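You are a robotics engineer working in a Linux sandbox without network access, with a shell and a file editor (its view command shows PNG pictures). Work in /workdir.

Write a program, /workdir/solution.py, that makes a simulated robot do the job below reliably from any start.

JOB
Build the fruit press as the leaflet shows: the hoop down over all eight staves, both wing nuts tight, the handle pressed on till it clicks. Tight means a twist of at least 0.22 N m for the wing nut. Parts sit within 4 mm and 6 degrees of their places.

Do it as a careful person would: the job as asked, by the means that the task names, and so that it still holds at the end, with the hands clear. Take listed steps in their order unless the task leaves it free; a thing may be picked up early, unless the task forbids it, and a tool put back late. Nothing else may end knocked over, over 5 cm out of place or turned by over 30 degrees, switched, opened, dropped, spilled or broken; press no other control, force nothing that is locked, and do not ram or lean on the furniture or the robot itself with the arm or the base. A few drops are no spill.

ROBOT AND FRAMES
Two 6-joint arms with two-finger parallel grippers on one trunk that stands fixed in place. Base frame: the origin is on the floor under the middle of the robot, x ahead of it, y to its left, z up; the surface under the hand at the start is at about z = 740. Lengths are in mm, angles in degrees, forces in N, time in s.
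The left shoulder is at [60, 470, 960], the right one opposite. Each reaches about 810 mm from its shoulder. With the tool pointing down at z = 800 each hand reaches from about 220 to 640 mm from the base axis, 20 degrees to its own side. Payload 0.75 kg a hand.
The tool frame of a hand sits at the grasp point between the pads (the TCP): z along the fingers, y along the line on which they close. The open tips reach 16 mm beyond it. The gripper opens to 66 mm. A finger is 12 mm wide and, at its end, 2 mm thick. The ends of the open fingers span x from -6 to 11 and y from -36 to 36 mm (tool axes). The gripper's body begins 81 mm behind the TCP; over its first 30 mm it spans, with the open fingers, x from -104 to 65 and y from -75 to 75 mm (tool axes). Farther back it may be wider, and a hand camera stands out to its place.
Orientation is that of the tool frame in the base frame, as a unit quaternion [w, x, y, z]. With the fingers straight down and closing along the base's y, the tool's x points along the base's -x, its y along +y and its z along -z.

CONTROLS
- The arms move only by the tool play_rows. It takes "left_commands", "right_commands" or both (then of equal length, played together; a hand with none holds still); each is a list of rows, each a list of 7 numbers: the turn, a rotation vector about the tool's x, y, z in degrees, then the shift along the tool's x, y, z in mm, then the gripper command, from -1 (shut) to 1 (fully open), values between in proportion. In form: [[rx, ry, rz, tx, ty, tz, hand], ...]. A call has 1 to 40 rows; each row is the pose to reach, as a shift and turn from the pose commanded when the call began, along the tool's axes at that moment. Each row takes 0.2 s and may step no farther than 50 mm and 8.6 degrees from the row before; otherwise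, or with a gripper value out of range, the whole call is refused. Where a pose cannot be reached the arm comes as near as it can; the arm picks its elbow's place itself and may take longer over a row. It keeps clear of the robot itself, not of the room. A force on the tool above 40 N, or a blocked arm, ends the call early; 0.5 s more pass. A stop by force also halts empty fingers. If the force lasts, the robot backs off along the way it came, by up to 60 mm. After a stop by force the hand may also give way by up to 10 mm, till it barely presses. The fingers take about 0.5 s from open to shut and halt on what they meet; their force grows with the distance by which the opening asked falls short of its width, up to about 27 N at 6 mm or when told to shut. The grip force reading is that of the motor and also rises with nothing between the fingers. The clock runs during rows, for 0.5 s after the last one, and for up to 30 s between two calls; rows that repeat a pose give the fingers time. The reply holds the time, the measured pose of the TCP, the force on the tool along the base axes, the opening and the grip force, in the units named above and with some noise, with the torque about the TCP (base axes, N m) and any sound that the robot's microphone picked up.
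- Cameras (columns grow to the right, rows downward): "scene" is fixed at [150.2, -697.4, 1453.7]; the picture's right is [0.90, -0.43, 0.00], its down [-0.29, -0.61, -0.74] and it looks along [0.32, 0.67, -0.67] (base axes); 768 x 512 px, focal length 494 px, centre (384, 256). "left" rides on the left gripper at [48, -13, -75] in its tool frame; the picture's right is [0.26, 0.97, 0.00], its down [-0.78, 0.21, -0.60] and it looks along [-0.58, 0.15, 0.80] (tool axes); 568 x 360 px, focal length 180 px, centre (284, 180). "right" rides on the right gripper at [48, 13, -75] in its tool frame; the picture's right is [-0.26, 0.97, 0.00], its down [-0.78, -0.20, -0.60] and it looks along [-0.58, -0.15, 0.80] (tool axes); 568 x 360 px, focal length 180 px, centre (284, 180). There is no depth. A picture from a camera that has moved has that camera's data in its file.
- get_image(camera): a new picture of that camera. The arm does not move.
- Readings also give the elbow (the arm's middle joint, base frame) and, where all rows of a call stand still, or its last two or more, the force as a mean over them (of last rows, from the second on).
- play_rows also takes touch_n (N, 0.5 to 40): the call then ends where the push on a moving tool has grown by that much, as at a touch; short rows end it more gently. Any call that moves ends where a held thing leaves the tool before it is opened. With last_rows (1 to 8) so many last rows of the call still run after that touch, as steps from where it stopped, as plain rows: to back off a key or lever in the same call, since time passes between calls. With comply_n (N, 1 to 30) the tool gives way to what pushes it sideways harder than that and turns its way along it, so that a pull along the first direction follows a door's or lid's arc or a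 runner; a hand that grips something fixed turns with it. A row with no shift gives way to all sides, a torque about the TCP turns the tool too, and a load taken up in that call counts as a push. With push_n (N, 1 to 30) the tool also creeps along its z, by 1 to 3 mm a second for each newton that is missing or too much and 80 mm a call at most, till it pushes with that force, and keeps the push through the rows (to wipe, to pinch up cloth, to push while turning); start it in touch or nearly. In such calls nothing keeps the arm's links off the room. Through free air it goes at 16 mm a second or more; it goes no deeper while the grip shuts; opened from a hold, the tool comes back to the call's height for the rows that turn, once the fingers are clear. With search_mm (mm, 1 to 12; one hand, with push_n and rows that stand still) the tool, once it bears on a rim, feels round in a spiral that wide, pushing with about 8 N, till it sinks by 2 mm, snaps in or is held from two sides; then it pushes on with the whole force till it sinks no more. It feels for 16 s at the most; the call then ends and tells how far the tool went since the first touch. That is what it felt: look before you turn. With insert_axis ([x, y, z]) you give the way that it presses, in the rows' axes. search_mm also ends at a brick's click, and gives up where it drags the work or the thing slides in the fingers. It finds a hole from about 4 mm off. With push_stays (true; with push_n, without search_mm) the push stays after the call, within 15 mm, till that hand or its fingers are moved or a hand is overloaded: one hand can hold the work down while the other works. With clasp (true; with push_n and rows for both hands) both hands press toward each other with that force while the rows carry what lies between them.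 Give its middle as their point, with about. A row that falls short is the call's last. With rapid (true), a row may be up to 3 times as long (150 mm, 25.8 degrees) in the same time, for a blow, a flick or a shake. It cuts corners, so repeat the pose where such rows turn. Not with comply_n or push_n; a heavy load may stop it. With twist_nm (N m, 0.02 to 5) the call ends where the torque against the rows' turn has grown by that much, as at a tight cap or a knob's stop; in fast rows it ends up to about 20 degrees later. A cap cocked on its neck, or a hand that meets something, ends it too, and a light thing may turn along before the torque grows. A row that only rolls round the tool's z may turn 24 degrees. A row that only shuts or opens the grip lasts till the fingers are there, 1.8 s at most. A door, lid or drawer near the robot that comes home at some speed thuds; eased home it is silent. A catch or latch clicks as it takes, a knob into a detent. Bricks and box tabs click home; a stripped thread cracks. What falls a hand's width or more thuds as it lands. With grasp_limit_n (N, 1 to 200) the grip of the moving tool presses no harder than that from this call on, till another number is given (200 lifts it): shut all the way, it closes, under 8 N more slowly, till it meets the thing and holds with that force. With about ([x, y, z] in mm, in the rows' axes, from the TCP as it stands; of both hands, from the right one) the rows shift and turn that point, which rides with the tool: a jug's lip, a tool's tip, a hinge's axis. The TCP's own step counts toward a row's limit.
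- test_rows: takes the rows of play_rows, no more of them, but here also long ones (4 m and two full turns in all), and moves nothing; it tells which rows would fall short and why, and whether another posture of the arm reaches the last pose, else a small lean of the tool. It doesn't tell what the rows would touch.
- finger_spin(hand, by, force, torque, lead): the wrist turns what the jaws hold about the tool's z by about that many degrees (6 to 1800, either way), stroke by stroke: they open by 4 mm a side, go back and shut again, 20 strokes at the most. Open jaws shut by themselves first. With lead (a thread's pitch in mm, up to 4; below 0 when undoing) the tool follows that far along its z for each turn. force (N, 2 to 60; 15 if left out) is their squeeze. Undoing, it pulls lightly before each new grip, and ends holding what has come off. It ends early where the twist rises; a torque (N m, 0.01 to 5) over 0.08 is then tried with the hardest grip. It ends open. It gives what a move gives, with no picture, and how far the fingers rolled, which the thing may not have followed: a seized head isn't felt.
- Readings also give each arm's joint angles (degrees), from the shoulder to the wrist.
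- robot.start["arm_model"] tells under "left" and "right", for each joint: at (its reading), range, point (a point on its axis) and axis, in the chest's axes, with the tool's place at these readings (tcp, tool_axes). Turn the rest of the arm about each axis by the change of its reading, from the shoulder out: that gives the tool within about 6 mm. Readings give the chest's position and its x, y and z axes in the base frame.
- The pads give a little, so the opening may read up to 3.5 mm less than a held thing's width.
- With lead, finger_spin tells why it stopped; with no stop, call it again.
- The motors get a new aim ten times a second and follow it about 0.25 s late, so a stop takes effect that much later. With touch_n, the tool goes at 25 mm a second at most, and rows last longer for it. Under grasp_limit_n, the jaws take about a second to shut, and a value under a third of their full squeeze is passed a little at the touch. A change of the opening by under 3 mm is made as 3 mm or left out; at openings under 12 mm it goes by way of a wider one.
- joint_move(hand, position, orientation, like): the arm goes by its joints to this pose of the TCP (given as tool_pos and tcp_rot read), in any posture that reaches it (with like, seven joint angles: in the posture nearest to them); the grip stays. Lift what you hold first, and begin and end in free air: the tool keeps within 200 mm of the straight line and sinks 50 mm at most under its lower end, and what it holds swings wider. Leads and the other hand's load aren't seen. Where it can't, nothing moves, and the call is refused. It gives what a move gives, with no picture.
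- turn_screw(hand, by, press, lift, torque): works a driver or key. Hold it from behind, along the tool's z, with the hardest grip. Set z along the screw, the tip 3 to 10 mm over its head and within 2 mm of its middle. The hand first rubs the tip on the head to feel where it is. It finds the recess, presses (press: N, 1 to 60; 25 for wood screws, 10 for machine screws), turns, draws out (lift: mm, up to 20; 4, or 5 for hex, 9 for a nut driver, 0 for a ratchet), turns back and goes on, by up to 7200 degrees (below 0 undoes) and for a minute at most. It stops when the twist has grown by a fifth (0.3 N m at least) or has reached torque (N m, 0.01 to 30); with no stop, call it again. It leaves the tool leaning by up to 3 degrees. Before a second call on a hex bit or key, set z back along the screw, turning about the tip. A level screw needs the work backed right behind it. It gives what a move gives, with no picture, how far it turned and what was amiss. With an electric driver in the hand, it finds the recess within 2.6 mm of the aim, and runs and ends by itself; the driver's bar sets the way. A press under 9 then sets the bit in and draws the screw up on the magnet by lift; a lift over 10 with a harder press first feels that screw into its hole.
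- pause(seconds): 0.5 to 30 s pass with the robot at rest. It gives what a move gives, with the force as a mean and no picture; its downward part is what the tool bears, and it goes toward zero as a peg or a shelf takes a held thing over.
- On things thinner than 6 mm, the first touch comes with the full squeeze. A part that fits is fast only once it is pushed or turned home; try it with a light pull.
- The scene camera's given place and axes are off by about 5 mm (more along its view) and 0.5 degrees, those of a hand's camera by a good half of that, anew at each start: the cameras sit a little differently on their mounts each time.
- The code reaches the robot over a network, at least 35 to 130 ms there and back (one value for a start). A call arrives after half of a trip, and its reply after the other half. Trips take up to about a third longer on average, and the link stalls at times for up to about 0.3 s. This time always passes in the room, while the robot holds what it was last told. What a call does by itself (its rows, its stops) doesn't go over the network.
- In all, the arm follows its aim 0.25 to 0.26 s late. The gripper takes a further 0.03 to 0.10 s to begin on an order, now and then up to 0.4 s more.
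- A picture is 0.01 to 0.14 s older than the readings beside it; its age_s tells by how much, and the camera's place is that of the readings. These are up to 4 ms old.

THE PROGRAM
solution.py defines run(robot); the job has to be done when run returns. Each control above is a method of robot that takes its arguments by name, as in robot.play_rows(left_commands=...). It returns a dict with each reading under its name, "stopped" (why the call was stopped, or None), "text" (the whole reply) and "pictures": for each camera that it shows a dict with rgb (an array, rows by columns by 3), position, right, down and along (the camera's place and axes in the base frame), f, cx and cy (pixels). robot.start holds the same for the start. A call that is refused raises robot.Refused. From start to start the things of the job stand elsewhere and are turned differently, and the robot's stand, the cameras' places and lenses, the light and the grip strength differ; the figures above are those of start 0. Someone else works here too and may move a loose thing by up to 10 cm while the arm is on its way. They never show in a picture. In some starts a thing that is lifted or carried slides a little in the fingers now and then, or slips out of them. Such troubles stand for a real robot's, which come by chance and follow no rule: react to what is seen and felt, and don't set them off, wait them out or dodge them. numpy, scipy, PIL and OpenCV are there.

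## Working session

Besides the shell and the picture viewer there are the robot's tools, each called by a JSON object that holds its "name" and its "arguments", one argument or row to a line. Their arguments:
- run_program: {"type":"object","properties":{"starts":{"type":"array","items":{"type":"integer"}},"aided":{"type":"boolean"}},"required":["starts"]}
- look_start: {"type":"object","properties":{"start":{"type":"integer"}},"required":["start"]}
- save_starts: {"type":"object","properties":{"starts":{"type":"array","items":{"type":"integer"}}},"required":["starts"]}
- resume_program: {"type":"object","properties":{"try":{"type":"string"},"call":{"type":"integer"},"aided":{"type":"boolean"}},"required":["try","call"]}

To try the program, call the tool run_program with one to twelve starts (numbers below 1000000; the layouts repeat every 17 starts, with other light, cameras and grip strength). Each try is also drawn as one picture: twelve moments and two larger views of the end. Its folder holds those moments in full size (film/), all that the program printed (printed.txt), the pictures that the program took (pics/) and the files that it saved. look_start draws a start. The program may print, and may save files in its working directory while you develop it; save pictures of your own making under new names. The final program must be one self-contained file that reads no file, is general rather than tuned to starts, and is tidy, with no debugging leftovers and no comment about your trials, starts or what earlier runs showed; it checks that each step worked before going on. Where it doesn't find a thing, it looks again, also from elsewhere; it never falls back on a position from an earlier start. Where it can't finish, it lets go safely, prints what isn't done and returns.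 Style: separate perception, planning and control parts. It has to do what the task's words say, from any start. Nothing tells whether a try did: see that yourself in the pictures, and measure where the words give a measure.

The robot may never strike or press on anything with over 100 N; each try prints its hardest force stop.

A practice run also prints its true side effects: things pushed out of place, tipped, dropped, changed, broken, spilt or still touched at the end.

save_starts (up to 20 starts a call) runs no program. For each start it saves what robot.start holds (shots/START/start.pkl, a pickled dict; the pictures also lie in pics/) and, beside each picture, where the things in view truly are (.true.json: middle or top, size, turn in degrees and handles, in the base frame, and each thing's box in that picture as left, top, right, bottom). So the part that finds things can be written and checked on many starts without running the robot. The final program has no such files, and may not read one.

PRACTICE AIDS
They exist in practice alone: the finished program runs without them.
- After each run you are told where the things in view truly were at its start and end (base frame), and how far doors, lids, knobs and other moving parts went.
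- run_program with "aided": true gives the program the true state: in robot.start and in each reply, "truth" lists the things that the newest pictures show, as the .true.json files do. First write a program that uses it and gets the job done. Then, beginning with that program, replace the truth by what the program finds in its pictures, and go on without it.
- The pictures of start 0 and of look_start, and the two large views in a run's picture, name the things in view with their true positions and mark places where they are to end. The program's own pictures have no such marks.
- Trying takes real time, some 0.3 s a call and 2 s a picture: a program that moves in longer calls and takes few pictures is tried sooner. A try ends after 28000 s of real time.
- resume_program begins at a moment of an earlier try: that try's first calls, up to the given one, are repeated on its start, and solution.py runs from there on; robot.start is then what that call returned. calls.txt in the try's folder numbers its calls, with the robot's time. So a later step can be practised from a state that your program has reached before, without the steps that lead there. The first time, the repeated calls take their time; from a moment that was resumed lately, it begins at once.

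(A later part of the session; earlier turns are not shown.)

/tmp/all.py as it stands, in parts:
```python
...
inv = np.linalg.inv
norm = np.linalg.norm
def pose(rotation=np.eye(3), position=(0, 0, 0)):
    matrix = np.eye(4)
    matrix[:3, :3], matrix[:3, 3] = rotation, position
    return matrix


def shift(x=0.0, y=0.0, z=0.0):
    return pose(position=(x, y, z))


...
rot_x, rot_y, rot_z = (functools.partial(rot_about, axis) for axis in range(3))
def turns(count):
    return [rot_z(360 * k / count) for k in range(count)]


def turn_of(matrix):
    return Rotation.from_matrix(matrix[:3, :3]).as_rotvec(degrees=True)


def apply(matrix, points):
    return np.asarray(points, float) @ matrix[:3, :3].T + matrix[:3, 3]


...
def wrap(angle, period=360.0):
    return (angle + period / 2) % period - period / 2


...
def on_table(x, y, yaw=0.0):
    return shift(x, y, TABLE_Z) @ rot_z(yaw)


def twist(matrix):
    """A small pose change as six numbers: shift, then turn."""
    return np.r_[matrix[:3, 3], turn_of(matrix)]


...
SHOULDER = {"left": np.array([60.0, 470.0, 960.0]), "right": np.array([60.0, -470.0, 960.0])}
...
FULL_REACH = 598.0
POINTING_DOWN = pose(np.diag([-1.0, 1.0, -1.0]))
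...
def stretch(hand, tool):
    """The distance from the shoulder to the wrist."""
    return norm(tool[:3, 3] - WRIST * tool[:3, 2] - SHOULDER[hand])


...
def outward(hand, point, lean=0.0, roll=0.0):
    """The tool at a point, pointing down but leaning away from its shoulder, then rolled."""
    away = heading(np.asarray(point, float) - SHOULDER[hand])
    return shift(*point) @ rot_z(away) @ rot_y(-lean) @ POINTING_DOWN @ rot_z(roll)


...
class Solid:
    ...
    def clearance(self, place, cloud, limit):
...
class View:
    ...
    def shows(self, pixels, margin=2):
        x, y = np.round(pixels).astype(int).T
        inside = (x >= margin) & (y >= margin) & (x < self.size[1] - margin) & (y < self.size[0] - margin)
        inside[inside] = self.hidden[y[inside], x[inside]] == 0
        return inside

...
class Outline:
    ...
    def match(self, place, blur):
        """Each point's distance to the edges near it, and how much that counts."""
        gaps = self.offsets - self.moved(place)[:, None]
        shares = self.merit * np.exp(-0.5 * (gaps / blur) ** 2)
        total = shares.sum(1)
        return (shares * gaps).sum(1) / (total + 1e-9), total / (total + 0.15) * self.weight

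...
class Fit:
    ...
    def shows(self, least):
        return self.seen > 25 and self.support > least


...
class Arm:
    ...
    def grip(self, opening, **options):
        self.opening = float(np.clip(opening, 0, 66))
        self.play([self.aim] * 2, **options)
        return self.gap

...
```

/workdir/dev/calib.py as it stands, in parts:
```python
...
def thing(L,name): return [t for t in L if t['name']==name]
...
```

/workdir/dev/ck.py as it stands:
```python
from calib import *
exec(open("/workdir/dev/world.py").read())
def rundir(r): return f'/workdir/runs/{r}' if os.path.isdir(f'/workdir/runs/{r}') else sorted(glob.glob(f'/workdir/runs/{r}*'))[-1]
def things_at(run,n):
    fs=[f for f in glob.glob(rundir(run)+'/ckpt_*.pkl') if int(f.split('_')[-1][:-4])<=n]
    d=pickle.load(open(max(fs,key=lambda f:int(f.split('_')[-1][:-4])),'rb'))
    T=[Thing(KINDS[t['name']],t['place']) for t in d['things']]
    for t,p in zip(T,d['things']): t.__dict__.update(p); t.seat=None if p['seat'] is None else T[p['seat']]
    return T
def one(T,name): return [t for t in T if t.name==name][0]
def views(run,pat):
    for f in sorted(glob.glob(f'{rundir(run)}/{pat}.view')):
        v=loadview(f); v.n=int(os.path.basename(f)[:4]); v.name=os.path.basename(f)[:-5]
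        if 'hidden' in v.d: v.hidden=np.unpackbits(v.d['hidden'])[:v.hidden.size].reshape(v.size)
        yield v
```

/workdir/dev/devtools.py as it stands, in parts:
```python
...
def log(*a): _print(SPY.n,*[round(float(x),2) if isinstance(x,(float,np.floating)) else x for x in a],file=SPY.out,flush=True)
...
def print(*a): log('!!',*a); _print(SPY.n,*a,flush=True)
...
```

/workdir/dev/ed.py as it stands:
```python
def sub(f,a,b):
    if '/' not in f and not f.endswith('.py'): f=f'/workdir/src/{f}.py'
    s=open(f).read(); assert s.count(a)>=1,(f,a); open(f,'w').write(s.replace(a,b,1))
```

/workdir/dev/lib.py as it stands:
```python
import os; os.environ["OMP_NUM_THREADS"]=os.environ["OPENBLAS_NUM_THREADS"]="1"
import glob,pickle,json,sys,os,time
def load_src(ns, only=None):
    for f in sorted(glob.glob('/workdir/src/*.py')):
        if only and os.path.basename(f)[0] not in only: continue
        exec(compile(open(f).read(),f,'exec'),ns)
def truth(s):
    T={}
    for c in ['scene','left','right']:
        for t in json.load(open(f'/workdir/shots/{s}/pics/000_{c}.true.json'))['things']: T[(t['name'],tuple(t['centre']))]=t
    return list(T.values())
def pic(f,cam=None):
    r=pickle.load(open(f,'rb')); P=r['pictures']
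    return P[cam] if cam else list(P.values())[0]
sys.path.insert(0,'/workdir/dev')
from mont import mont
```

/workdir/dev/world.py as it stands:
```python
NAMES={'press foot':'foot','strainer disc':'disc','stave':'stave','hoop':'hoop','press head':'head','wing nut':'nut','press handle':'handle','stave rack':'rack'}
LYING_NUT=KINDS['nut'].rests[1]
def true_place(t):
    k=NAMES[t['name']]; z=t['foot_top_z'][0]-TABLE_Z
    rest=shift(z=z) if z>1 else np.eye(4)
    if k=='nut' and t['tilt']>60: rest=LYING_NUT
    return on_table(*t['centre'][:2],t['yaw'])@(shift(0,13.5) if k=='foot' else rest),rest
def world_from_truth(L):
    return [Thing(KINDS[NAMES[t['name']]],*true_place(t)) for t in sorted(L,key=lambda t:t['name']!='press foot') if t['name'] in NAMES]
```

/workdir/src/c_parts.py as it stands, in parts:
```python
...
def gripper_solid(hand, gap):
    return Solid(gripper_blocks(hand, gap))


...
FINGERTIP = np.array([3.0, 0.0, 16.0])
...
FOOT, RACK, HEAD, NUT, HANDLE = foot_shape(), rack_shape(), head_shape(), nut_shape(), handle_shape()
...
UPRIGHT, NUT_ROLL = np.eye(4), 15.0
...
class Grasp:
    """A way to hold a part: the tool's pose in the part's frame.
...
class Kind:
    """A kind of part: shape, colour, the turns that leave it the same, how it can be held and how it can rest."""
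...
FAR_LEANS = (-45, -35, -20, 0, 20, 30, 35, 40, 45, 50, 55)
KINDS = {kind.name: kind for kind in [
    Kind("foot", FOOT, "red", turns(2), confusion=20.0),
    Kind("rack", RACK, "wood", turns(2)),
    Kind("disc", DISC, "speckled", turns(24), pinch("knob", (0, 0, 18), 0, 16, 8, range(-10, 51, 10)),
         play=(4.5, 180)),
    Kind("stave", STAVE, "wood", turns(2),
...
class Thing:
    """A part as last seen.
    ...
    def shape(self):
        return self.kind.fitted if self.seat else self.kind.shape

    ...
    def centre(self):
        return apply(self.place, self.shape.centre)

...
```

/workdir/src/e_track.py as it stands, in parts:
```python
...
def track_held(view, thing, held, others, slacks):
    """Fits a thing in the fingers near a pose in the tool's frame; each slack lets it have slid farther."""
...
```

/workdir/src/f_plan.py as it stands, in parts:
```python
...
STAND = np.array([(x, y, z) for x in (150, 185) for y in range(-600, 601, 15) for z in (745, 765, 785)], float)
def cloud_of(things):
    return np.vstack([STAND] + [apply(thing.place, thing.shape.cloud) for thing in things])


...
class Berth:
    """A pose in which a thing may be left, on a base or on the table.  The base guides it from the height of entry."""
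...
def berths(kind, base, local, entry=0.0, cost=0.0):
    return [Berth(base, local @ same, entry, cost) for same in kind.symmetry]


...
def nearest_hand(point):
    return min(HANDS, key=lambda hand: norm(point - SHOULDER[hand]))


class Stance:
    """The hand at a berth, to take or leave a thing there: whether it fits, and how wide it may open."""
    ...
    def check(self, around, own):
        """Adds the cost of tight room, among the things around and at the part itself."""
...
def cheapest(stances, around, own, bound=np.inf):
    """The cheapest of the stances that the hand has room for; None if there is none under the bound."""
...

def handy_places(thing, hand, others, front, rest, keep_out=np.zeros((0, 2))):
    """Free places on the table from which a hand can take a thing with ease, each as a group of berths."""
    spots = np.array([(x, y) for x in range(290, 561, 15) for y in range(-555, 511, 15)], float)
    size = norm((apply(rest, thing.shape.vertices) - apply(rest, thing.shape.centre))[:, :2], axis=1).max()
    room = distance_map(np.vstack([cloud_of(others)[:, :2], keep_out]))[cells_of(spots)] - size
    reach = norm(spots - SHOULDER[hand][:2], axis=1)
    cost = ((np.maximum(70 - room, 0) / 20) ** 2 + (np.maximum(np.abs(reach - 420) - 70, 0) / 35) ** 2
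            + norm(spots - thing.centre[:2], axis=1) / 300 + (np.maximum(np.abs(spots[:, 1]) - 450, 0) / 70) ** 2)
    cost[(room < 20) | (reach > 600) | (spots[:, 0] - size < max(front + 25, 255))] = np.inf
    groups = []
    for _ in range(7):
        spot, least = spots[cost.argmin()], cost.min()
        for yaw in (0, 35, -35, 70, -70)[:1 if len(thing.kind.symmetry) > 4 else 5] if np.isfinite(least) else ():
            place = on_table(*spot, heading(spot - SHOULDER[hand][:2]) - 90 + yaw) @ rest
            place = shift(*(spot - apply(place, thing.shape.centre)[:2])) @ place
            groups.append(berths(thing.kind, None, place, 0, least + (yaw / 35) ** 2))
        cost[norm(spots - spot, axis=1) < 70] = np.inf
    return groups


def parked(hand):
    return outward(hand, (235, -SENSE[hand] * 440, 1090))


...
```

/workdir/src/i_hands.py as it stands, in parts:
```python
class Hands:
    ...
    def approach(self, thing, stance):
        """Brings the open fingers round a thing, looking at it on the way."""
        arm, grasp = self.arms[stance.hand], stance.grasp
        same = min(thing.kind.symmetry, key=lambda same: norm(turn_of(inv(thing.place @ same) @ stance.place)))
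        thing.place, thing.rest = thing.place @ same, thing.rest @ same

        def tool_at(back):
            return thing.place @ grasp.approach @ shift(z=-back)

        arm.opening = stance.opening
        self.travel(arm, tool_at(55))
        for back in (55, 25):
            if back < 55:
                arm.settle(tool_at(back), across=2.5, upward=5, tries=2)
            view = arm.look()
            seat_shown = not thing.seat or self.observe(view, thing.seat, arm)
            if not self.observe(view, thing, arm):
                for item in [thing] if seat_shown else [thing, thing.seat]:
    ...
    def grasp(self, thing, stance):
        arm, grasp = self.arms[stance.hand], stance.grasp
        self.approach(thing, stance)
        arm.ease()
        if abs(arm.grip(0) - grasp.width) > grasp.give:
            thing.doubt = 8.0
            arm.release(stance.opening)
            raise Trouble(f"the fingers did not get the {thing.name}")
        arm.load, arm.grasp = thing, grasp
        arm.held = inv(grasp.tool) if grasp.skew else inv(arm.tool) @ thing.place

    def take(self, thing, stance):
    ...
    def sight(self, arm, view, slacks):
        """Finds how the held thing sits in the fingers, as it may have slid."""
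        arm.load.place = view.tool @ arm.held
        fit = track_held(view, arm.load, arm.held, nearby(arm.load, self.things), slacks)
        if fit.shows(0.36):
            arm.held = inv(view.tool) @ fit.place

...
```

View /workdir/v/a.png

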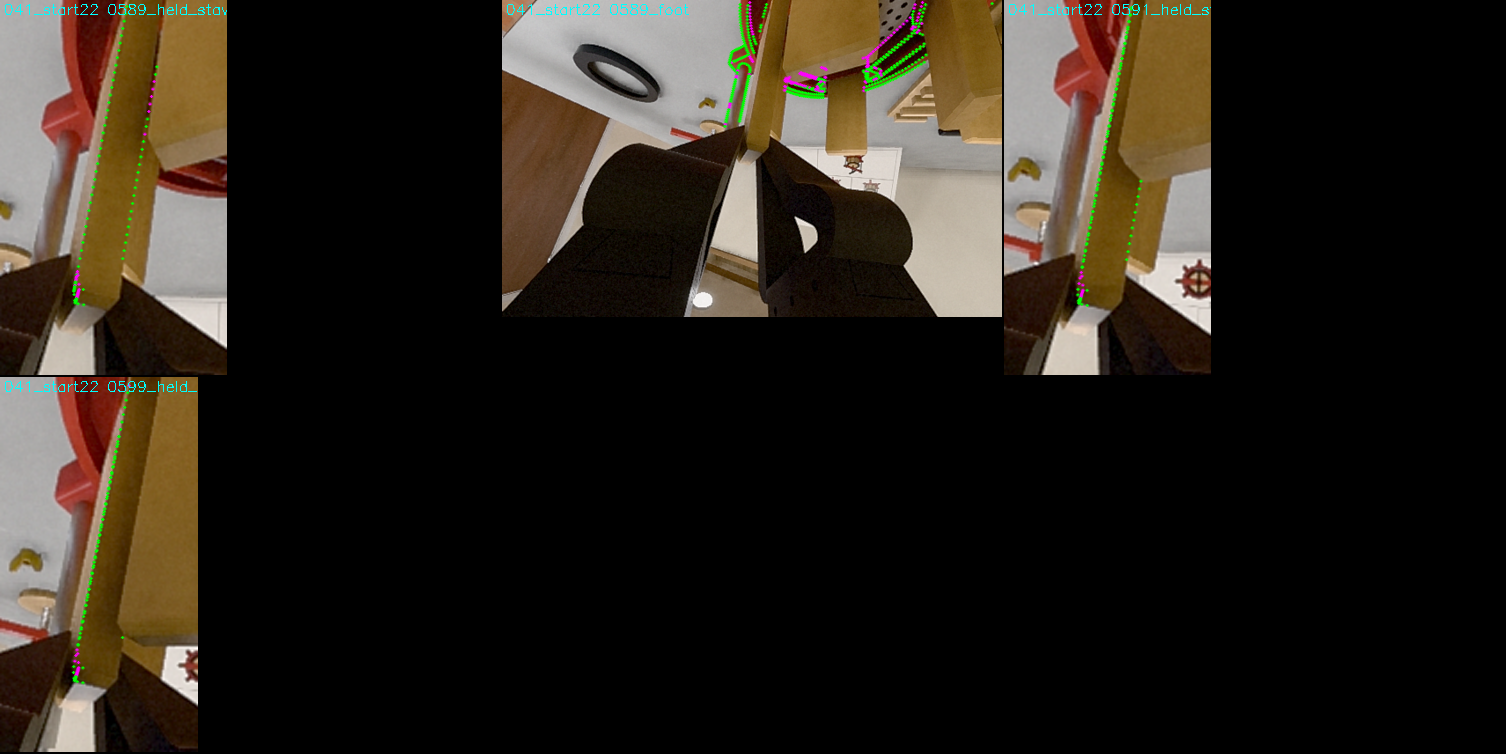

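```bash
cd /workdir/runs; cat > ../dev/a_held.py <<'E'
import sys,re,numpy as np,collections,glob
R=collections.defaultdict(list)
for f in sorted(sum([glob.glob(f'/workdir/runs/{p}_*/log.txt') for p in sys.argv[1:]],[])):
    g=None;k=0
    for l in open(f):
        m=re.match(r'(\d+) == GRASP (\w+) (\w+) (\w+) (-?\d+)',l)
        if m: g=(m[2],m[4],int(m[5])); k=0; rec=dict(sup=[],notin=0,tilt=0); R[g].append(rec)
        if 'NOT IN' in l: rec['notin']+=1
        m=re.match(r'(\d+) held (\w+) ([\d.]+) (\d+) slack ([\d.]+) lips moved \[(.*?)\] \[(.*?)\].*?(\d+)\)\]$',l)
        if m:
            k+=1; d=np.linalg.norm([float(x) for x in m[6].split()]); rec['sup'].append(float(m[3])); rec['tilt']=int(m[8])
            if d>3.5 and g[0]!='handle': print(f[14:25],m[1],g,'k',k,'sup',m[3],'slack',m[5],m[6],'|',m[7],'tilt',m[8])
for g in sorted(R):
    if g[0]=='stave':
        r=R[g]; s=sum([x['sup'] for x in r],[]); print(g,len(r),'notin',sum(x['notin'] for x in r),'sup',np.percentile(s,[0,10,50]).round(2),'tilt',np.percentile([x['tilt'] for x in r],[50,90,100]))
E
python3 ../dev/a_held.py 040 041
```

```text
040_start10 605 ('stave', 'faces', 20) k 5 sup 0.66 slack 0.12  3.2 -0.3 -5.2 | -2.  -1.3 -2.3 tilt 0
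040_start13 572 ('stave', 'faces', 20) k 2 sup 0.71 slack 1 -0.4 -0.2 -4.2 |  0.2  1.  -0.2 tilt 1
040_start13 574 ('stave', 'faces', 20) k 3 sup 0.8 slack 0.12  0.5 -0.   3.9 | -0.  -1.1  0.3 tilt 2
040_start2/ 511 ('stave', 'faces', 20) k 5 sup 0.6 slack 0.12 -6.1  0.6 -5.7 | -0.4 -3.2  0.5 tilt 1
040_start4/ 146 ('nut', 'rolled', -45) k 1 sup 0.74 slack 1 -0.3 -5.1  0.1 |  4.2 -1.8  1.3 tilt 92
040_start8/ 585 ('stave', 'edges', 20) k 5 sup 0.72 slack 0.12 3.5 0.5 2.7 | -0.2  1.1  0.5 tilt 0
040_start8/ 686 ('head', 'along', 10) k 3 sup 0.64 slack 0.12  0.9 -0.   3.7 | -0.   0.2 -0.  tilt 1
041_start18 294 ('stave', 'edges', 20) k 2 sup 0.85 slack 1 -0.2  1.1  3.8 | -1.1 -0.8 -1.1 tilt 1
041_start18 381 ('stave', 'faces', 5) k 5 sup 0.72 slack 0.12  2.4 -0.8  3.9 |  0.4  1.5 -0.3 tilt 1
041_start18 403 ('stave', 'edges', -10) k 2 sup 0.81 slack 1 -0.6  1.5  3.5 | -1.  -0.2  0.9 tilt 1
041_start18 596 ('hoop', 'wall', 0) k 2 sup 0.73 slack 1  0.4 -0.4  4.2 |  1.4 -0.2  0.2 tilt 1
041_start21 563 ('stave', 'faces', 5) k 5 sup 0.68 slack 0.12 -6.1 -0.2 -2.3 | -0.2 -5.4 -1.6 tilt 1
041_start21 568 ('stave', 'faces', 5) k 6 sup 0.68 slack 1  7.5 -0.5  0.8 | 0.5 6.  1.3 tilt 1
041_start21 585 ('stave', 'faces', 5) k 10 sup 0.67 slack 0.12 -6.5 -0.4 -2.6 | -0.  -5.8 -2.6 tilt 1
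041_start21 590 ('stave', 'faces', 5) k 11 sup 0.7 slack 1  6.9 -0.2  1.8 | 0.1 4.3 0.9 tilt 1
041_start21 594 ('stave', 'faces', 5) k 13 sup 0.7 slack 0.12  1.5 -0.7  3.5 |  0.6  0.3 -1.1 tilt 0
041_start22 589 ('stave', 'faces', 40) k 3 sup 0.68 slack 0.12 14.5  0.6 -3.4 | -4.  10.1 -5.3 tilt 0
041_start24 572 ('hoop', 'wall', 0) k 1 sup 0.6 slack 1 -2.5  0.5 -3.6 | -2.7 -1.   0.8 tilt 3
041_start25 489 ('stave', 'faces', 35) k 5 sup 0.55 slack 0.12  6.2 -1.3 -9.2 | -3.3 -1.9 -3.1 tilt 1
041_start25 494 ('stave', 'faces', 35) k 6 sup 0.74 slack 1 -6.6  0.8  8.9 | 3.4 0.3 3.3 tilt 1
041_start25 545 ('stave', 'faces', 25) k 5 sup 0.76 slack 0.12 12.1 -4.2 -2.8 |  1.6  7.8 -3.2 tilt 1
041_start25 550 ('stave', 'faces', 25) k 6 sup 0.66 slack 1 -3.4  2.7  3.3 | -0.7 -1.5  1.8 tilt 1
041_start25 552 ('stave', 'faces', 25) k 7 sup 0.8 slack 1 -8.8  1.9  0.2 | -1.  -5.9  1.4 tilt 7
041_start28 653 ('hoop', 'wall', 0) k 1 sup 0.64 slack 1 -3.7 -0.7 -0.5 | -0.3 -0.2  1.5 tilt 0
041_start29 50 ('nut', 'tips', -70) k 1 sup 0.69 slack 1  2.2 -0.9  3.8 |  0.5 10.1  0.6 tilt 79
041_start29 410 ('stave', 'edges', 20) k 6 sup 0.81 slack 1 -0.2  0.4  4.8 | -0.2 -1.8 -0.  tilt 2
041_start29 714 ('head', 'along', 20) k 2 sup 0.74 slack 1  1.  -0.1  3.6 |  0.1 -0.  -0.1 tilt 1
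041_start31 424 ('stave', 'edges', 25) k 1 sup 0.8 slack 1 2.1 0.4 7.  | -0.  -0.5 -0.1 tilt 1
041_start32 565 ('stave', 'edges', 35) k 1 sup 0.82 slack 1 3.7 0.3 2.5 | 0.5 1.  0.2 tilt 0
041_start32 567 ('stave', 'edges', 35) k 2 sup 0.76 slack 1 -0.7  0.3  3.8 | -0.4 -2.5 -0.3 tilt 1
041_start32 750 ('stave', 'faces', 20) k 2 sup 0.82 slack 1 -0.1 -0.1  3.5 |  0.1 -0.6 -0.4 tilt 2
041_start33 835 ('nut', 'tips', 0) k 10 sup 0.68 slack 0.12 -2.2  0.1 -2.8 |   1.2 -14.3  -2.8 tilt 18
('stave', 'edges', -10) 2 notin 0 sup [0.73 0.74 0.76] tilt [0.5 0.9 1. ]
('stave', 'edges', 0) 9 notin 0 sup [0.67 0.72 0.79] tilt [1. 1. 1.]
('stave', 'edges', 5) 6 notin 0 sup [0.63 0.74 0.81] tilt [1. 1. 1.]
('stave', 'edges', 10) 2 notin 0 sup [0.74 0.76 0.8 ] tilt [1. 1. 1.]
('stave', 'edges', 15) 3 notin 0 sup [0.74 0.78 0.81] tilt [1. 1. 1.]
('stave', 'edges', 20) 8 notin 1 sup [0.61 0.68 0.8 ] tilt [0. 1. 1.]
('stave', 'edges', 25) 8 notin 0 sup [0.75 0.79 0.81] tilt [1. 1. 1.]
('stave', 'edges', 30) 10 notin 0 sup [0.77 0.8  0.82] tilt [0. 1. 1.]
('stave', 'edges', 35) 3 notin 0 sup [0.75 0.76 0.82] tilt [1. 1. 1.]
('stave', 'faces', -5) 6 notin 0 sup [0.67 0.69 0.74] tilt [1. 1. 1.]
('stave', 'faces', 0) 10 notin 0 sup [0.65 0.72 0.77] tilt [1. 1. 1.]
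('stave', 'faces', 5) 27 notin 2 sup [0.54 0.68 0.75] tilt [1. 1. 1.]
('stave', 'faces', 10) 26 notin 1 sup [0.62 0.7  0.76] tilt [1. 1. 1.]
('stave', 'faces', 15) 16 notin 0 sup [0.62 0.71 0.76] tilt [1. 1. 1.]
('stave', 'faces', 20) 15 notin 0 sup [0.5  0.67 0.76] tilt [1. 1. 2.]
('stave', 'faces', 25) 8 notin 1 sup [0.62 0.67 0.76] tilt [1. 1. 1.]
('stave', 'faces', 30) 3 notin 0 sup [0.43 0.64 0.74] tilt [1. 1. 1.]
('stave', 'faces', 35) 3 notin 1 sup [0.38 0.66 0.75] tilt [1.  1.8 2. ]
('stave', 'faces', 40) 2 notin 0 sup [0.42 0.43 0.68] tilt [ 5.5  9.1 10. ]
```

```bash
cd /workdir/dev; cat > t_jump.py <<'E'
from ck import *
import re
for f in sorted(sum([glob.glob(f'/workdir/runs/{p}_*/log.txt') for p in sys.argv[1:]],[])):
    for l in open(f):
        m=re.match(r'(\d+) == GRASP (\w+) (\w+) (\w+) (-?\d+)',l)
        if m: g=(m[2],m[4],int(m[5])); k=0
        m=re.match(r'(\d+) held (\w+) ([\d.]+) (\d+) slack ([\d.]+) lips moved \[(.*?)\] \[(.*?)\].*?(\d+)\)\]$',l)
        if m:
            k+=1; d=np.linalg.norm([float(x) for x in m[6].split()])
            if (d>1.8 or float(m[3])<0.5) and m[5]=='0.12' and g[0]!='handle':
                run=f.split('/')[-2]; v=next(views(run,f'{int(m[1]):04d}_held_*')); D=v.d
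                t=Thing(KINDS[D['kind']],D['prior']); held=inv(v.tool)@D['prior']; O=[(KINDS[a].shape,p) for a,p in D['others']]
                out=[]
                for s in (0.12,1,3):
                    fit=track_held(v,t,held,O,(s,)); out.append(f"{fit.support:.2f}/{fit.seen:.0f} {(inv(v.tool)@fit.place-held)[:3,3].round(0)}")
                print(run,m[1],g,k,'|',' '.join(out),'tilt',m[8],flush=True)
E
python3 t_jump.py 040 041
```

```text
040_start10 605 ('stave', 'faces', 20) 5 | 0.52/70 [-0. -0. -0.] 0.56/90 [-2.  0.  1.] 0.66/78 [ 3. -0. -5.] tilt 0
040_start10 865 ('hoop', 'wall', 0) 5 | 0.44/155 [-0.  0. -1.] 0.51/151 [ 0.  0. -1.] 0.52/119 [-0. -2.  5.] tilt 0
040_start13 574 ('stave', 'faces', 20) 3 | 0.60/122 [ 0. -0.  0.] 0.80/121 [ 1. -0.  4.] 0.80/121 [1. 0. 4.] tilt 2
040_start2 511 ('stave', 'faces', 20) 5 | 0.38/94 [ 0.  0. -0.] 0.31/98 [ 5. -0. -4.] 0.60/113 [-6.  1. -6.] tilt 1
040_start2 623 ('hoop', 'wall', 0) 5 | 0.41/250 [ 0. -0. -0.] 0.42/250 [ 0. -0. -0.] 0.42/253 [ 0. -0. -0.] tilt 0
040_start8 470 ('stave', 'faces', 30) 5 | 0.43/76 [-0. -0.  0.] 0.49/89 [-2.  0.  1.] 0.51/86 [-5.  0.  3.] tilt 1
040_start8 573 ('stave', 'edges', 20) 3 | 0.61/93 [ 2.  0. -1.] 0.74/91 [2. 0. 3.] 0.74/92 [2. 0. 3.] tilt 0
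040_start8 585 ('stave', 'edges', 20) 5 | 0.38/82 [ 1.  0. -1.] 0.72/76 [3. 0. 3.] 0.73/76 [4. 1. 3.] tilt 0
040_start8 686 ('head', 'along', 10) 3 | 0.64/512 [ 1. -0.  4.] 0.70/515 [ 1. -0.  4.] 0.70/515 [ 1. -0.  4.] tilt 1
040_start8 696 ('head', 'along', 10) 5 | 0.70/521 [ 4.  0. -1.] 0.70/525 [ 5.  1. -1.] 0.70/526 [ 5.  1. -1.] tilt 2
041_start18 381 ('stave', 'faces', 5) 5 | 0.35/93 [-0. -0.  0.] 0.72/87 [ 2. -1.  4.] 0.68/76 [ 4. -1.  3.] tilt 1
041_start21 563 ('stave', 'faces', 5) 5 | 0.47/37 [-0. -0. -0.] 0.46/37 [ 1. -0. -1.] 0.68/41 [-6. -0. -2.] tilt 1
041_start21 585 ('stave', 'faces', 5) 10 | 0.50/36 [-0. -0. -0.] 0.59/35 [ 1. -0. -1.] 0.67/38 [-6. -0. -3.] tilt 1
041_start21 594 ('stave', 'faces', 5) 13 | 0.53/69 [ 1. -0. -0.] 0.58/69 [ 2. -1. -1.] 0.70/76 [ 2. -1.  3.] tilt 0
041_start21 684 ('stave', 'faces', 15) 5 | 0.49/73 [-1. -0.  0.] 0.62/74 [-2.  0.  1.] 0.62/74 [-2.  0.  0.] tilt 1
041_start21 801 ('hoop', 'wall', 10) 5 | 0.42/253 [ 0.  0. -0.] 0.42/254 [ 0.  0. -0.] 0.42/252 [ 0.  0. -0.] tilt 0
041_start22 589 ('stave', 'faces', 40) 3 | 0.31/142 [ 0. -0. -0.] 0.35/134 [ 5. -0. -3.] 0.68/128 [15.  1. -3.] tilt 0
041_start25 489 ('stave', 'faces', 35) 5 | 0.41/80 [ 0.  0. -0.] 0.40/80 [-0.  1. -0.] 0.55/95 [ 6. -1. -9.] tilt 1
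041_start25 509 ('stave', 'faces', 35) 10 | 0.38/80 [ 0.  0. -0.] 0.46/79 [ 0.  1. -0.] 0.50/81 [  8.  -1. -15.] tilt 1
041_start25 545 ('stave', 'faces', 25) 5 | 0.55/55 [-1. -0.  0.] 0.56/57 [-1. -0.  1.] 0.76/55 [12. -4. -3.] tilt 1
041_start28 508 ('stave', 'faces', 40) 3 | 0.43/115 [ 0. -0. -0.] 0.38/114 [ 1. -0. -1.] 0.47/117 [ 1. -0. -1.] tilt 1
041_start28 510 ('stave', 'faces', 40) 4 | 0.42/107 [ 0. -0. -0.] 0.38/107 [ 1. -0. -1.] 0.41/103 [4. 0. 9.] tilt 1
041_start28 518 ('stave', 'faces', 40) 5 | 0.37/80 [ 0.  1. -0.] 0.46/94 [ 0.  1. -1.] 0.54/94 [ 0.  1. -3.] tilt 1
041_start29 397 ('stave', 'edges', 20) 3 | 0.63/91 [ 1. -1. -1.] 0.79/89 [ 1. -1.  4.] 0.79/89 [ 1. -1.  4.] tilt 1
041_start33 815 ('nut', 'tips', 0) 5 | 0.37/112 [ 0.  0. -0.] 0.72/109 [-3. -0. -1.] 0.72/109 [-3.  0. -2.] tilt 14
041_start33 835 ('nut', 'tips', 0) 10 | 0.52/110 [-0.  0. -0.] 0.56/110 [-1. -0. -2.] 0.68/94 [-2.  0. -3.] tilt 18
```

```bash
cd /workdir/dev; cat t_far.py; awk '$1>=782' ../runs/041_start24/log.txt | cut -c1-170; grep errors ../runs/041_start24/log.txt | tail -1
```

```text
from ck import *
T=things_at('040_start7',846); nut=[t for t in T if t.name=='nut' and not t.seat][0]
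print(nut.centre, nut.place[:3,:3], norm(nut.centre[:2]-SHOULDER['right'][:2]), heading(nut.centre-SHOULDER['right']))
around=cloud_of([t for t in T if t is not nut])
for t in T: print(t.name,t.centre) if t.name!='stave' else 0
for g in nut.kind.grasps:
  for b in berths(nut.kind,None,nut.place):
    s=Stance('right',g,b,True)
    if hasattr(s,'tools'):
        print(g.name,g.width,g.lean,round(s.cost,1),[round(stretch('right',t)) for t in s.tools],inverse('right',s.tool),inverse('right',s.tools[1])[[1,4]], s.check(around,nut.shape.cloud).cost if np.isfinite(s.cost) else '')
782 spun 0.66 [374.2 102.2 939.6] -61.4 [([367.0, 95.0, 950.0], 118.0, 0)]
782 track head 0.69 259 moved [ 1.3  2.2 -0.6] [-0.2  0.   0.3]
782 checkpoint
782 == GRASP nut right wing -45 40 cost 11.77 open 55 [ 704.2 -118.8  749.1]
785 track nut 0.67 96 moved [-2.6 -5.4 -0.6] [ 0. -0. -2.]
785 track nut 0.46 92 moved [-3.1 -5.5 -0.3] [-0.1 -0.   4. ]
785 track nut 0.62 87 moved [-2.2 -4.6 -1.9] [ 0.   0.2 -7.1]
785 track nut 0.33 95 moved [-0.7 -4.7  1. ] [ 0.  -0.1  7.1]
786   step to [ 679.7 -130.2  762.5] miss [ 0.9 -1.5  1.8] F [-8.5 -4.3  3.2] gap 55.1
787 track nut 0.66 115 moved [-1.  -0.3 -0.4] [ 0.1  0.  -0. ]
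787 track nut 0.46 111 moved [-1.3 -0.3 -0.9] [-0.  -0.1  5.7]
787 track nut 0.59 103 moved [-1.2  0.3 -1.8] [ 0.1  0.2 -6.1]
787 track nut 0.33 111 moved [-1.1  1.1 -0.5] [ 0.1  0.1 -6.9]
788   step to [ 687.7 -124.9  751.5] miss [ 1.  -0.6 -0.4] F [-8.8 -5.3  2.7] gap 55.1
789   step to [ 689.7 -123.6  749.2] miss [ 0.5 -0.6  0.8] F [-8.9 -5.3  2.3] gap 55.1
790   step to [ 691.7 -122.4  746.8] miss [-0.4  0.   0.3] F [-8.8 -5.9  3.2] gap 55.1
791   step to [ 693.7 -121.1  744.4] miss [-0.1  0.3  0.7] F [-9.7 -5.8  2.5] gap 55.1
792   step to [ 693.7 -121.1  744.4] miss [0.3 0.4 0. ] F [-10.1  -5.4   2.4] gap 55.1
794   grip 0 34.0
796   grip 55 54.8
797   step to [ 681.5 -129.4  761.2] miss [2.5 1.4 6.7] F [ 9.4  4.6 -3.3] gap 54.8
798   step to [ 661.5 -141.5  784.6] miss [-0.7  3.3  2.8] F [ 7.9  4.6 -2.7] gap 54.8
798 !! Trying again: the fingers did not get the nut.
799 checkpoint
799 == GRASP nut right wing 50 20 cost 9.99 open 43 [ 700.6 -124.4  748.1]
801 track nut 0.41 81 moved [-1.   2.3 -0.8] [0.  0.1 0.4]
801 track nut 0.61 79 moved [-1.9  2.3 -1.9] [-0.1  0.1  1.5]
801 track nut 0.3 77 moved [14.1  3.   0.9] [ 0.  -0.1  7.6]
801 track nut 0.29 89 moved [-12.8   3.2  -0.7] [ -0.1   0.1 -27.4]
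801 !! Trying again: the nut lies otherwise than it seemed.
803   step to [ 624.9 -135.5  811.2] miss [2.5 1.7 5.6] F [ 6.4  5.2 -3.9] gap 42.9
803 checkpoint
803 !! Stopped, because the nut cannot be brought to its place. Not done: the wing nuts, the handle.
804 cpu 422.12
27 errors {'left': array([-0.2,  0.5,  0.2, -2.3, -0.6,  1.5, -0.6,  1.5,  5. , -0.3,  1.1, -0.1]), 'right': array([-0.6,  0.5, -0.2,  3.3, -3. ,  1.9,  0.6, -1.5,  4.5,  0.1, -0.1, -0.6])}
```

```bash
cd /workdir/dev; cat > t_cov.py <<'E'
from ck import *
def cover(name,rest,ds,step=15,full=360):
    K=KINDS[name]
    for d in ds:
        row=[]
        for psi in range(0,full,step):
            spot=SHOULDER['right'][:2]+d*np.array([np.cos(.5),np.sin(.5)])
            place=on_table(*spot,np.degrees(.5)+psi)@rest; place=shift(*(spot-apply(place,K.shape.centre)[:2]))@place
            S=[Stance('right',g,b,True) for g in K.grasps for b in berths(K,None,place)]
            best=None
            for s in sorted(S,key=lambda s:s.cost+s.grasp.cost)[:25]:
                if np.isfinite(s.cost) and np.isfinite(s.check(STAND,K.shape.cloud).cost) and (not best or s.cost+s.grasp.cost<best.cost+best.grasp.cost): best=s
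            row.append(f'{best.grasp.name[0]}{best.cost+best.grasp.cost:2.0f}' if best else ' - ')
        print(name,d,' '.join(row),flush=True)
N=KINDS['nut']
cover('nut',N.rests[1],(660,690,705,720,730)); cover('nut',N.rests[2],(690,705,720)); cover('nut',N.rests[0],(660,690,705,720),full=180)
cover('handle',UPRIGHT,(690,720,740,760),full=180); cover('disc',UPRIGHT,(700,720,735),full=15); cover('head',UPRIGHT,(700,730,760),full=180)
E
python3 t_cov.py
```

```text
nut 660 b 9 b 9 b10 t 3 t 1 t 1 t 1 t 1 t 1 t 3 b10 b 9 b 9 b 9 b10 t 2 t 1 t 1 t 1 t 1 t 1 t 2 b10 b 9
nut 690 w14 w14 w15 w16 t 4 t 3 t 3 t 3 t 4 w14 w12 w12 w12 w12 w12 r12 t 3 t 2 t 2 t 2 t 3 r12 w15 w14
nut 705 w20 w17 w19 w20 r12 t 5 t 6 t 5 r12 w16 w15 w14 w14 w14 w15 w16 t 7 t 4 t 5 t 4 t 7 w20 w19 w17
nut 720  -   -   -  w31  -  t10 t11 t10 w22 w23 w19 w16 w16 w16 w19 w23 w23 t 8 r14 t 8  -  w27  -   - 
nut 730  -   -   -   -   -   -   -   -   -  w25 w21 w19 w24 w19 w21 w26  -  t14  -  t14  -   -   -   - 
nut 690 b11 b11 b11 b16 r 9 r 9 r10 r 9 w18 w14 w12 w11 w12 w11 w12 w14 r12 r 8 r 8 r 8 r 7  -  b12 b11
nut 705 b17 b13 b17 w22 r12 r17  -  r12 w20 w16 w15 w13 w13 w13 w15 w16 w19 r10 r13 r10 r10 w22 b18 b14
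nut 720  -  b18 w23 w28  -  r16  -   -  w23 w23 w18 w18 w15 w18 w18 w23 w23  -  r14 r14  -  w27 w24 b22
nut 660  -   -   -  t 2 t 1 t 0 t 1 t 0 t 1 t 2  -   - 
nut 690  -   -   -  r 8 t 2 t 2 t 2 t 2 t 2 r 8  -   - 
nut 705  -   -   -   -  t 6 t 4 t 4 t 4 t 6  -   -   - 
nut 720  -   -   -   -  r10 t 7 t 8 t 7 r10  -   -   - 
handle 690  -  b19 h11 h 6 h 6 h 4 h 6 h 4 h 6 h 6 h11 b19
handle 720  -   -  b20 b15 b13 b11 b10 b11 b13 b15 b20  - 
handle 740  -   -  b25 b20 b17 b14 b13 b14 b17 b20 b26  - 
handle 760  -   -   -   -  b25 b19 b19 b19 b25  -   -   - 
disc 700 k 9
disc 720 k15
disc 735  - 
head 700 a 3 a 3 a 3 a 3 a 3 a 3 a 3 a 3 a 3 a 3 a 3 a 3
head 730 a 7 a 7 a 7 a 7 a 7 a 7 a 7 a 7 a 7 a 7 a 7 a 7
head 760  -   -   -   -   -   -   -   -   -   -   -   - 
```

```bash
cd /workdir/dev; cp -r ../src ../src_041; cat > /tmp/e1.py <<'E'
import sys; sys.path.insert(0,'/workdir/dev')
from ed import sub
# ladder in aim
sub('i_hands','self.sight(arm, view, (0.12, 1, 3))','self.sight(arm, view, (0.12, 1))')
# Grasp without skew
sub('c_parts','''    A lean above 0 puts the camera underneath.  Fingers that approach askew turn the part as they shut.
    With a tilt the part is left on its edge, to drop flat by itself.  The gap may differ from the width by its give.
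    """

    def __init__(self, name, frame, width, depth, lean, skew, cost):
        self.name, self.width, self.lean, self.cost, self.skew = name, width, lean, cost, skew
        self.tilt, self.give = None, 4.5
        self.tool, self.approach = (frame @ rot_z(angle) @ POINTING_DOWN @ rot_y(-lean) @ shift(z=depth)
                                    @ shift(*-FINGERTIP) for angle in (0, skew))


def pinch(name, centre, yaw, width, depth, leans, cost=0.0, best=5.0, skew=0.0, frame=UPRIGHT):
    """The grasps that close on the same spots; the tips reach so deep past the centre."""
    return [Grasp(name, frame @ shift(*centre) @ rot_z(yaw), width, depth, lean, skew,
                  cost + (0 if best is None else ((lean - best) / 25) ** 2)) for lean in leans]
''','''    A lean above 0 puts the camera underneath.  With a tilt the part is left on its edge, to drop flat by itself.
    A rough grasp only serves to move the part: it may turn any way as the fingers shut.
    """

    name: str
    tool: np.ndarray
    width: float
    lean: float
    cost: float
    tilt: np.ndarray = None
    rough: bool = False


def pinch(name, centre, yaw, width, depth, leans, cost=0.0, best=5.0, frame=UPRIGHT):
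    """The grasps that close on the same spots; the tips reach so deep past the centre."""
    frame = frame @ shift(*centre) @ rot_z(yaw) @ POINTING_DOWN
    return [Grasp(name, frame @ rot_y(-lean) @ shift(z=depth) @ shift(*-FINGERTIP), width, lean,
                  cost + (0 if best is None else ((lean - best) / 25) ** 2)) for lean in leans]
''')
sub('c_parts','class Grasp:','@dataclasses.dataclass(eq=False)\nclass Grasp:')
sub('c_parts','''    for flip, skew in itertools.product((0, 180), (0, 20, -20, 40, -40)):
        cost = 8 + abs(skew) / 10
        grasps += pinch("body", (0, 4, 9), flip, 15, 5, range(-20, 31, 10), cost, None, skew, lying)
        for grasp in pinch("wing", (10, 0, 9), flip, 19, 5, FAR_LEANS, cost + 2, None, skew, lying):
            grasp.give = 9.0
            grasps.append(grasp)
    return grasps
''','''    return grasps + [grasp for flip in (0, 180)
                     for grasp in pinch("body", (0, 4, 9), flip, 15, 5, range(-20, 31, 10), 8, None, lying)]
''')
sub('c_parts','also when it has rolled onto one of them; and, far out, across its body."""','also when it has rolled onto one of them; or across its body."""')
sub('c_parts','FAR_LEANS = (-45, -35, -20, 0, 20, 30, 35, 40, 45, 50, 55)\n','')
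sub('c_parts','''    Kind("handle", HANDLE, "black", turns(2), pinch("hub", (0, 0, 13), 90, 26, 7, range(-10, 51, 10))
         + [grasp for yaw in (68, 112) for grasp in pinch("hub", (0, 0, 15), yaw, 26, 5, range(-30, 51, 10), 2)]
         + [grasp for y in (-40, 40) for skew in (0, 25, -25, 45, -45)
            for grasp in pinch("bar", (0, y, 12), 90, 14, 5, FAR_LEANS, 8 + abs(skew) / 10, skew=skew)],
''','''    Kind("handle", HANDLE, "black", turns(2), pinch("hub", (0, 0, 13), 90, 26, 7, range(-10, 51, 10))
         + [grasp for yaw in (68, 112) for grasp in pinch("hub", (0, 0, 15), yaw, 26, 5, range(-30, 51, 10), 2)],
''')
sub('f_plan','self.tool = self.place @ self.tilt @ (grasp.approach if taking else grasp.tool)','self.tool = self.place @ self.tilt @ grasp.tool')
sub('f_plan','for spare in (36, 24) if self.grasp.skew else (24, 16, 10, 7):','for spare in (24, 16, 10, 7):')
sub('f_plan','grasp.tool = grasp.approach = rot_z','grasp.tool = rot_z')
E
python3 /tmp/e1.py; grep -n "approach\b\|skew\|\.give" ../src/*.py devtools.py dry.py
```

```text
../src/f_plan.py:341:    askew = wrap(np.degrees(np.arctan2(toward[..., 1], toward[..., 0])) - states[..., 2], 180)
../src/f_plan.py:342:    return cost + (np.maximum(np.abs(askew) - 10, 0) / 25) ** 2 + (overhang / 3) ** 2
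../src/f_plan.py:358:    """The best pinch on the foot's rim at this angle; one that is skew to the rim slips more easily."""
../src/f_plan.py:360:    for skew, yaw in itertools.product((0, 7, 14, 21), (90, -90)):
../src/f_plan.py:361:        for grasp in pinch("rim", (0, 0, 0), yaw, 6, 5, range(-30, 31, 10), (skew / 6) ** 2, best=0):
../src/f_plan.py:362:            grasp.tool = rot_z(angle) @ shift(RIM_RADIUS, 0, RIM_TOP - 4) @ rot_y(skew) @ grasp.tool
../src/h_control.py:53:        self.grasp = self.held = self.mount = self.given_mount = None
../src/h_control.py:250:        self.joints = inverse(self.hand, camera_of(picture) @ inv(self.given_mount))
../src/h_control.py:258:        self.given_mount = inv(tool) @ view.camera
../src/i_hands.py:89:    def approach(self, thing, stance):
../src/i_hands.py:96:            return thing.place @ grasp.approach @ shift(z=-back)
../src/i_hands.py:109:            change = twist(inv(stance.place @ grasp.approach) @ tool_at(0))
../src/i_hands.py:122:        self.approach(thing, stance)
../src/i_hands.py:124:        if abs(arm.grip(0) - grasp.width) > grasp.give:
../src/i_hands.py:129:        arm.held = inv(grasp.tool) if grasp.skew else inv(arm.tool) @ thing.place
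../src/i_hands.py:203:        askew = []
../src/i_hands.py:217:                askew.append(fit)
../src/i_hands.py:218:            if len(askew) > 1:
../src/i_hands.py:220:        if askew:
../src/i_hands.py:221:            thing.put(max(askew, key=lambda fit: fit.support).place, None, thing.entry)
../src/i_hands.py:222:        thing.lost = not askew
../src/i_hands.py:337:        askew = wrap(heading((inv(arm.tool) @ nut.place)[:2, 0]), 180)
../src/i_hands.py:338:        if abs(askew) > 30:
../src/i_hands.py:339:            arm.roll(arm.rolled + askew, 22)
devtools.py:66:wrapf(Hands,'grasp',before=lambda H,t,s:log('== GRASP',t.name,s.hand,s.grasp.name,s.grasp.lean,s.grasp.skew,'cost',s.cost,'open',s.opening,t.centre))
dry.py:15:    a=self.arms[st.hand]; a.opening=st.opening; t.place=st.place; self.travel(a,st.tools[3]); a.tool=st.tools[1]; a.load=t; OUT.append(f'skew{st.grasp.skew}') if st.grasp.skew else 0; a.grasp=st.grasp; a.held=inv(st.grasp.tool); a.gap=st.grasp.width; t.seat=None; self.c=st.cost
```

```bash
cd /workdir/dev; cat > /tmp/e2.py <<'E'
import sys; sys.path.insert(0,'/workdir/dev')
from ed import sub
sub('f_plan','''def handy_places(thing, hand, others, front, rest, keep_out=np.zeros((0, 2))):''','''def handy_places(thing, hand, others, front, rest, keep_out=np.zeros((0, 2)), yaws=(0, 35, -35, 70, -70)):''')
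sub('f_plan','''        for yaw in (0, 35, -35, 70, -70)[:1 if len(thing.kind.symmetry) > 4 else 5] if np.isfinite(least) else ():''','''        for yaw in (yaws[:1] if len(thing.kind.symmetry) > 4 else yaws) if np.isfinite(least) else ():''')
sub('f_plan','least + (yaw / 35) ** 2))','least + (wrap(yaw, 180) / 35) ** 2))')
sub('f_plan','''def parked(hand):''','''def pinch_spots(points, centre):
    """Where the fingertips may close on points that are given in the tool's axes: spot, width and cost, best first."""
    x, z = (np.unique(np.round(points[:, ::2] / 4), axis=0) * 4).T[..., None]

    def span(wide, deep):
        inside = (np.abs(points[:, 0] - x) < wide) & (points[:, 2] < z + deep)
        return np.array([np.where(inside, points[:, 1], 1e4).min(1), np.where(inside, points[:, 1], -1e4).max(1)])

    low, high = span(5, 0)
    wedge = np.abs(span(8, 4) - span(3, -4)).sum(0)
    spots = np.c_[x, (low + high) / 2, z]
    costs = (wedge / 6) ** 2 + (norm(spots - centre, axis=1) / 25) ** 2 + ((high - low - 15) / 20) ** 2
    return [(spots[k], high[k] - low[k], costs[k]) for k in np.argsort(costs) if costs[k] < 20 and high[k] - low[k] < 50]


def rough_grasps(hand, thing):
    """Pinches from the side of a shoulder on whatever part of a thing comes between the pads."""
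    cloud = apply(thing.place, thing.shape.cloud)
    for yaw, lean, roll in itertools.product((0, 20, -20), (0, 15, 30, 35, 40, 45, 50, 55), range(0, 360, 20)):
        axes = (rot_z(yaw) @ outward(hand, thing.centre, lean, roll))[:3, :3]
        fitting = []
        for spot, width, cost in pinch_spots(cloud @ axes, thing.centre @ axes):
            tool = pose(axes, axes @ (spot - FINGERTIP))
            if len(fitting) < 4 and stretch(hand, tool) < FULL_REACH - 3 and gripper_solid(
                    hand, round(width) + 12).clearance(tool, STAND, 8) > 3:
                fitting.append(Grasp("rough", inv(thing.place) @ tool, width, lean, cost + 8 * axes[2, 1] ** 2, rough=True))
        yield from fitting


def plan_fetch(thing, others, front):
    """The two stances by which the nearer hand gets a thing that none of its proper grasps reaches to a handy place."""
    hand, around, own = nearest_hand(thing.centre), cloud_of(others), thing.shape.cloud
    starts = [Stance(hand, grasp, Berth(None, thing.place, 0, grasp.cost), True) for grasp in rough_grasps(hand, thing)]
    places = [group[0] for group in handy_places(thing, hand, others, front, thing.rest, yaws=range(0, 360, 20))]
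    start = cheapest(starts, around, own)
    return start, start and cheapest([Stance(hand, start.grasp, berth, False) for berth in places], around, own)


def parked(hand):''')
sub('i_hands','''        same = min(thing.kind.symmetry, key=lambda same: norm(turn_of(inv(thing.place @ same) @ stance.place)))
        thing.place, thing.rest = thing.place @ same, thing.rest @ same

        def tool_at(back):
            return thing.place @ grasp.approach @ shift(z=-back)
''','''        same = min(thing.kind.symmetry, key=lambda same: norm(turn_of(inv(thing.place @ same) @ stance.place)))
        thing.place, thing.rest, centre = thing.place @ same, thing.rest @ same, thing.centre

        def tool_at(back):
            place = shift(*thing.centre - centre) @ stance.place if grasp.rough else thing.place
            return place @ grasp.tool @ shift(z=-back)
''')
sub('i_hands','change = twist(inv(stance.place @ grasp.approach) @ tool_at(0))','change = twist(inv(stance.tool) @ tool_at(0))')
sub('i_hands','''        if abs(arm.grip(0) - grasp.width) > grasp.give:''','''        if arm.grip(0) < 3 or not grasp.rough and abs(arm.gap - grasp.width) > 4.5:''')
sub('i_hands','''        arm.load, arm.grasp = thing, grasp
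        arm.held = inv(grasp.tool) if grasp.skew else inv(arm.tool) @ thing.place
''','''        arm.load, arm.grasp, arm.held = thing, grasp, inv(grasp.tool) if grasp.rough else inv(arm.tool) @ thing.place
''')
sub('i_hands','''        if fit.shows(0.36):''','''        if fit.shows(0.36) and not arm.grasp.rough:''')
E
python3 /tmp/e2.py; cat > t_cov2.py <<'E'
from ck import *
def cover(name,rest,ds,step=30,full=360):
    K=KINDS[name]
    for d in ds:
        row=[]; t0=time.time()
        for psi in range(0,full,step):
            spot=SHOULDER['right'][:2]+d*np.array([np.cos(.5),np.sin(.5)])
            place=on_table(*spot,np.degrees(.5)+psi)@rest; place=shift(*(spot-apply(place,K.shape.centre)[:2]))@place
            s,e=plan_fetch(Thing(K,place,rest),[],240)
            row.append(f'{s.cost:2.0f}/{e.cost if e else -1:2.0f}(l{s.grasp.lean} w{s.grasp.width:.0f} t{np.degrees(np.arcsin(abs(s.tool[2,1]))):.0f} g{s.grasp.cost:.0f})' if s else ' - ')
        print(name,d,' '.join(row),round(time.time()-t0),flush=True)
N=KINDS['nut']
cover('nut',N.rests[1],(720,735),45); cover('handle',UPRIGHT,(700,740),full=91); cover('disc',UPRIGHT,(735,),full=15); cover('nut',N.rests[0],(700,),full=91)
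E
cat calib.py | head -20; python3 t_cov2.py
```

```text
from lib import *
load_src(globals())
np.set_printoptions(precision=2,suppress=True,linewidth=200)
def qp(r,h): q=r[h+'_tcp_rot']; return pose(Rotation.from_quat([*q[1:],q[0]]).as_matrix(), r[h+'_tool_pos'])
def draw(view,items,sc=3,box=None,gamma=.7,others=(),pad=12,maxw=None):
    im=(255*(view.rgb[:,:,::-1]/255.)**gamma).astype(np.uint8)
    os_=[Outline(view,s,T,2,[x for x in items if x[1] is not T]+list(others)) for s,T in items]
    os2=[(o,T) for o,(s,T) in zip(os_,items) if o.count]
    if box is None:
        if os2:
            P=np.vstack([o.pixels for o,T in os2]); x0,y0=np.maximum(P.min(0)-pad,0).astype(int); x1,y1=(P.max(0)+pad).astype(int)
        else: x0,y0,x1,y1=0,0,568,360
    else: x0,y0,x1,y1=box
    im=im[y0:y1,x0:x1]
    if maxw: sc=min(maxw[0]/im.shape[1],maxw[1]/im.shape[0])
    im=cv2.resize(im,None,fx=sc,fy=sc,interpolation=cv2.INTER_CUBIC)
    for o,T in os2:
        w=o.match(T,.7)[1]/np.maximum(o.weight,1e-6)
        for p,ww in zip(o.pixels,w):
            c=((p-(x0,y0)+.5)*sc-.5)*16
nut 720  4/ 2(l45 w17 t0 g0)  8/ 3(l50 w15 t15 g1) 10/ 6(l55 w19 t16 g2)  6/ 2(l45 w27 t0 g1)  5/ 2(l45 w17 t0 g0)  5/ 2(l40 w13 t0 g0)  8/ 5(l40 w41 t0 g2)  5/ 3(l45 w12 t0 g1) 5
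nut 735  9/ 2(l50 w17 t0 g0) 15/ 4(l45 w34 t14 g3) 17/ 6(l45 w20 t27 g5) 14/ 3(l45 w34 t14 g2) 10/ 2(l50 w24 t0 g2)  9/ 4(l50 w9 t0 g1) 12/ 5(l45 w41 t0 g2) 10/ 4(l50 w13 t15 g1) 4
handle 700  7/ 3(l40 w28 t24 g3)  3/ 2(l45 w26 t0 g0)  3/ 2(l35 w26 t0 g0)  3/ 2(l40 w25 t0 g0) 6
handle 740 18/ 3(l45 w15 t27 g9) 15/ 5(l50 w17 t29 g6)  8/ 3(l40 w21 t0 g3)  7/ 5(l40 w15 t13 g3) 5
disc 735 17/ 2(l45 w14 t14 g8) 2
nut 700  2/ 1(l30 w4 t0 g1)  2/ 1(l35 w6 t11 g1)  3/ 1(l40 w24 t0 g0)  5/ 3(l40 w10 t13 g2) 3
```

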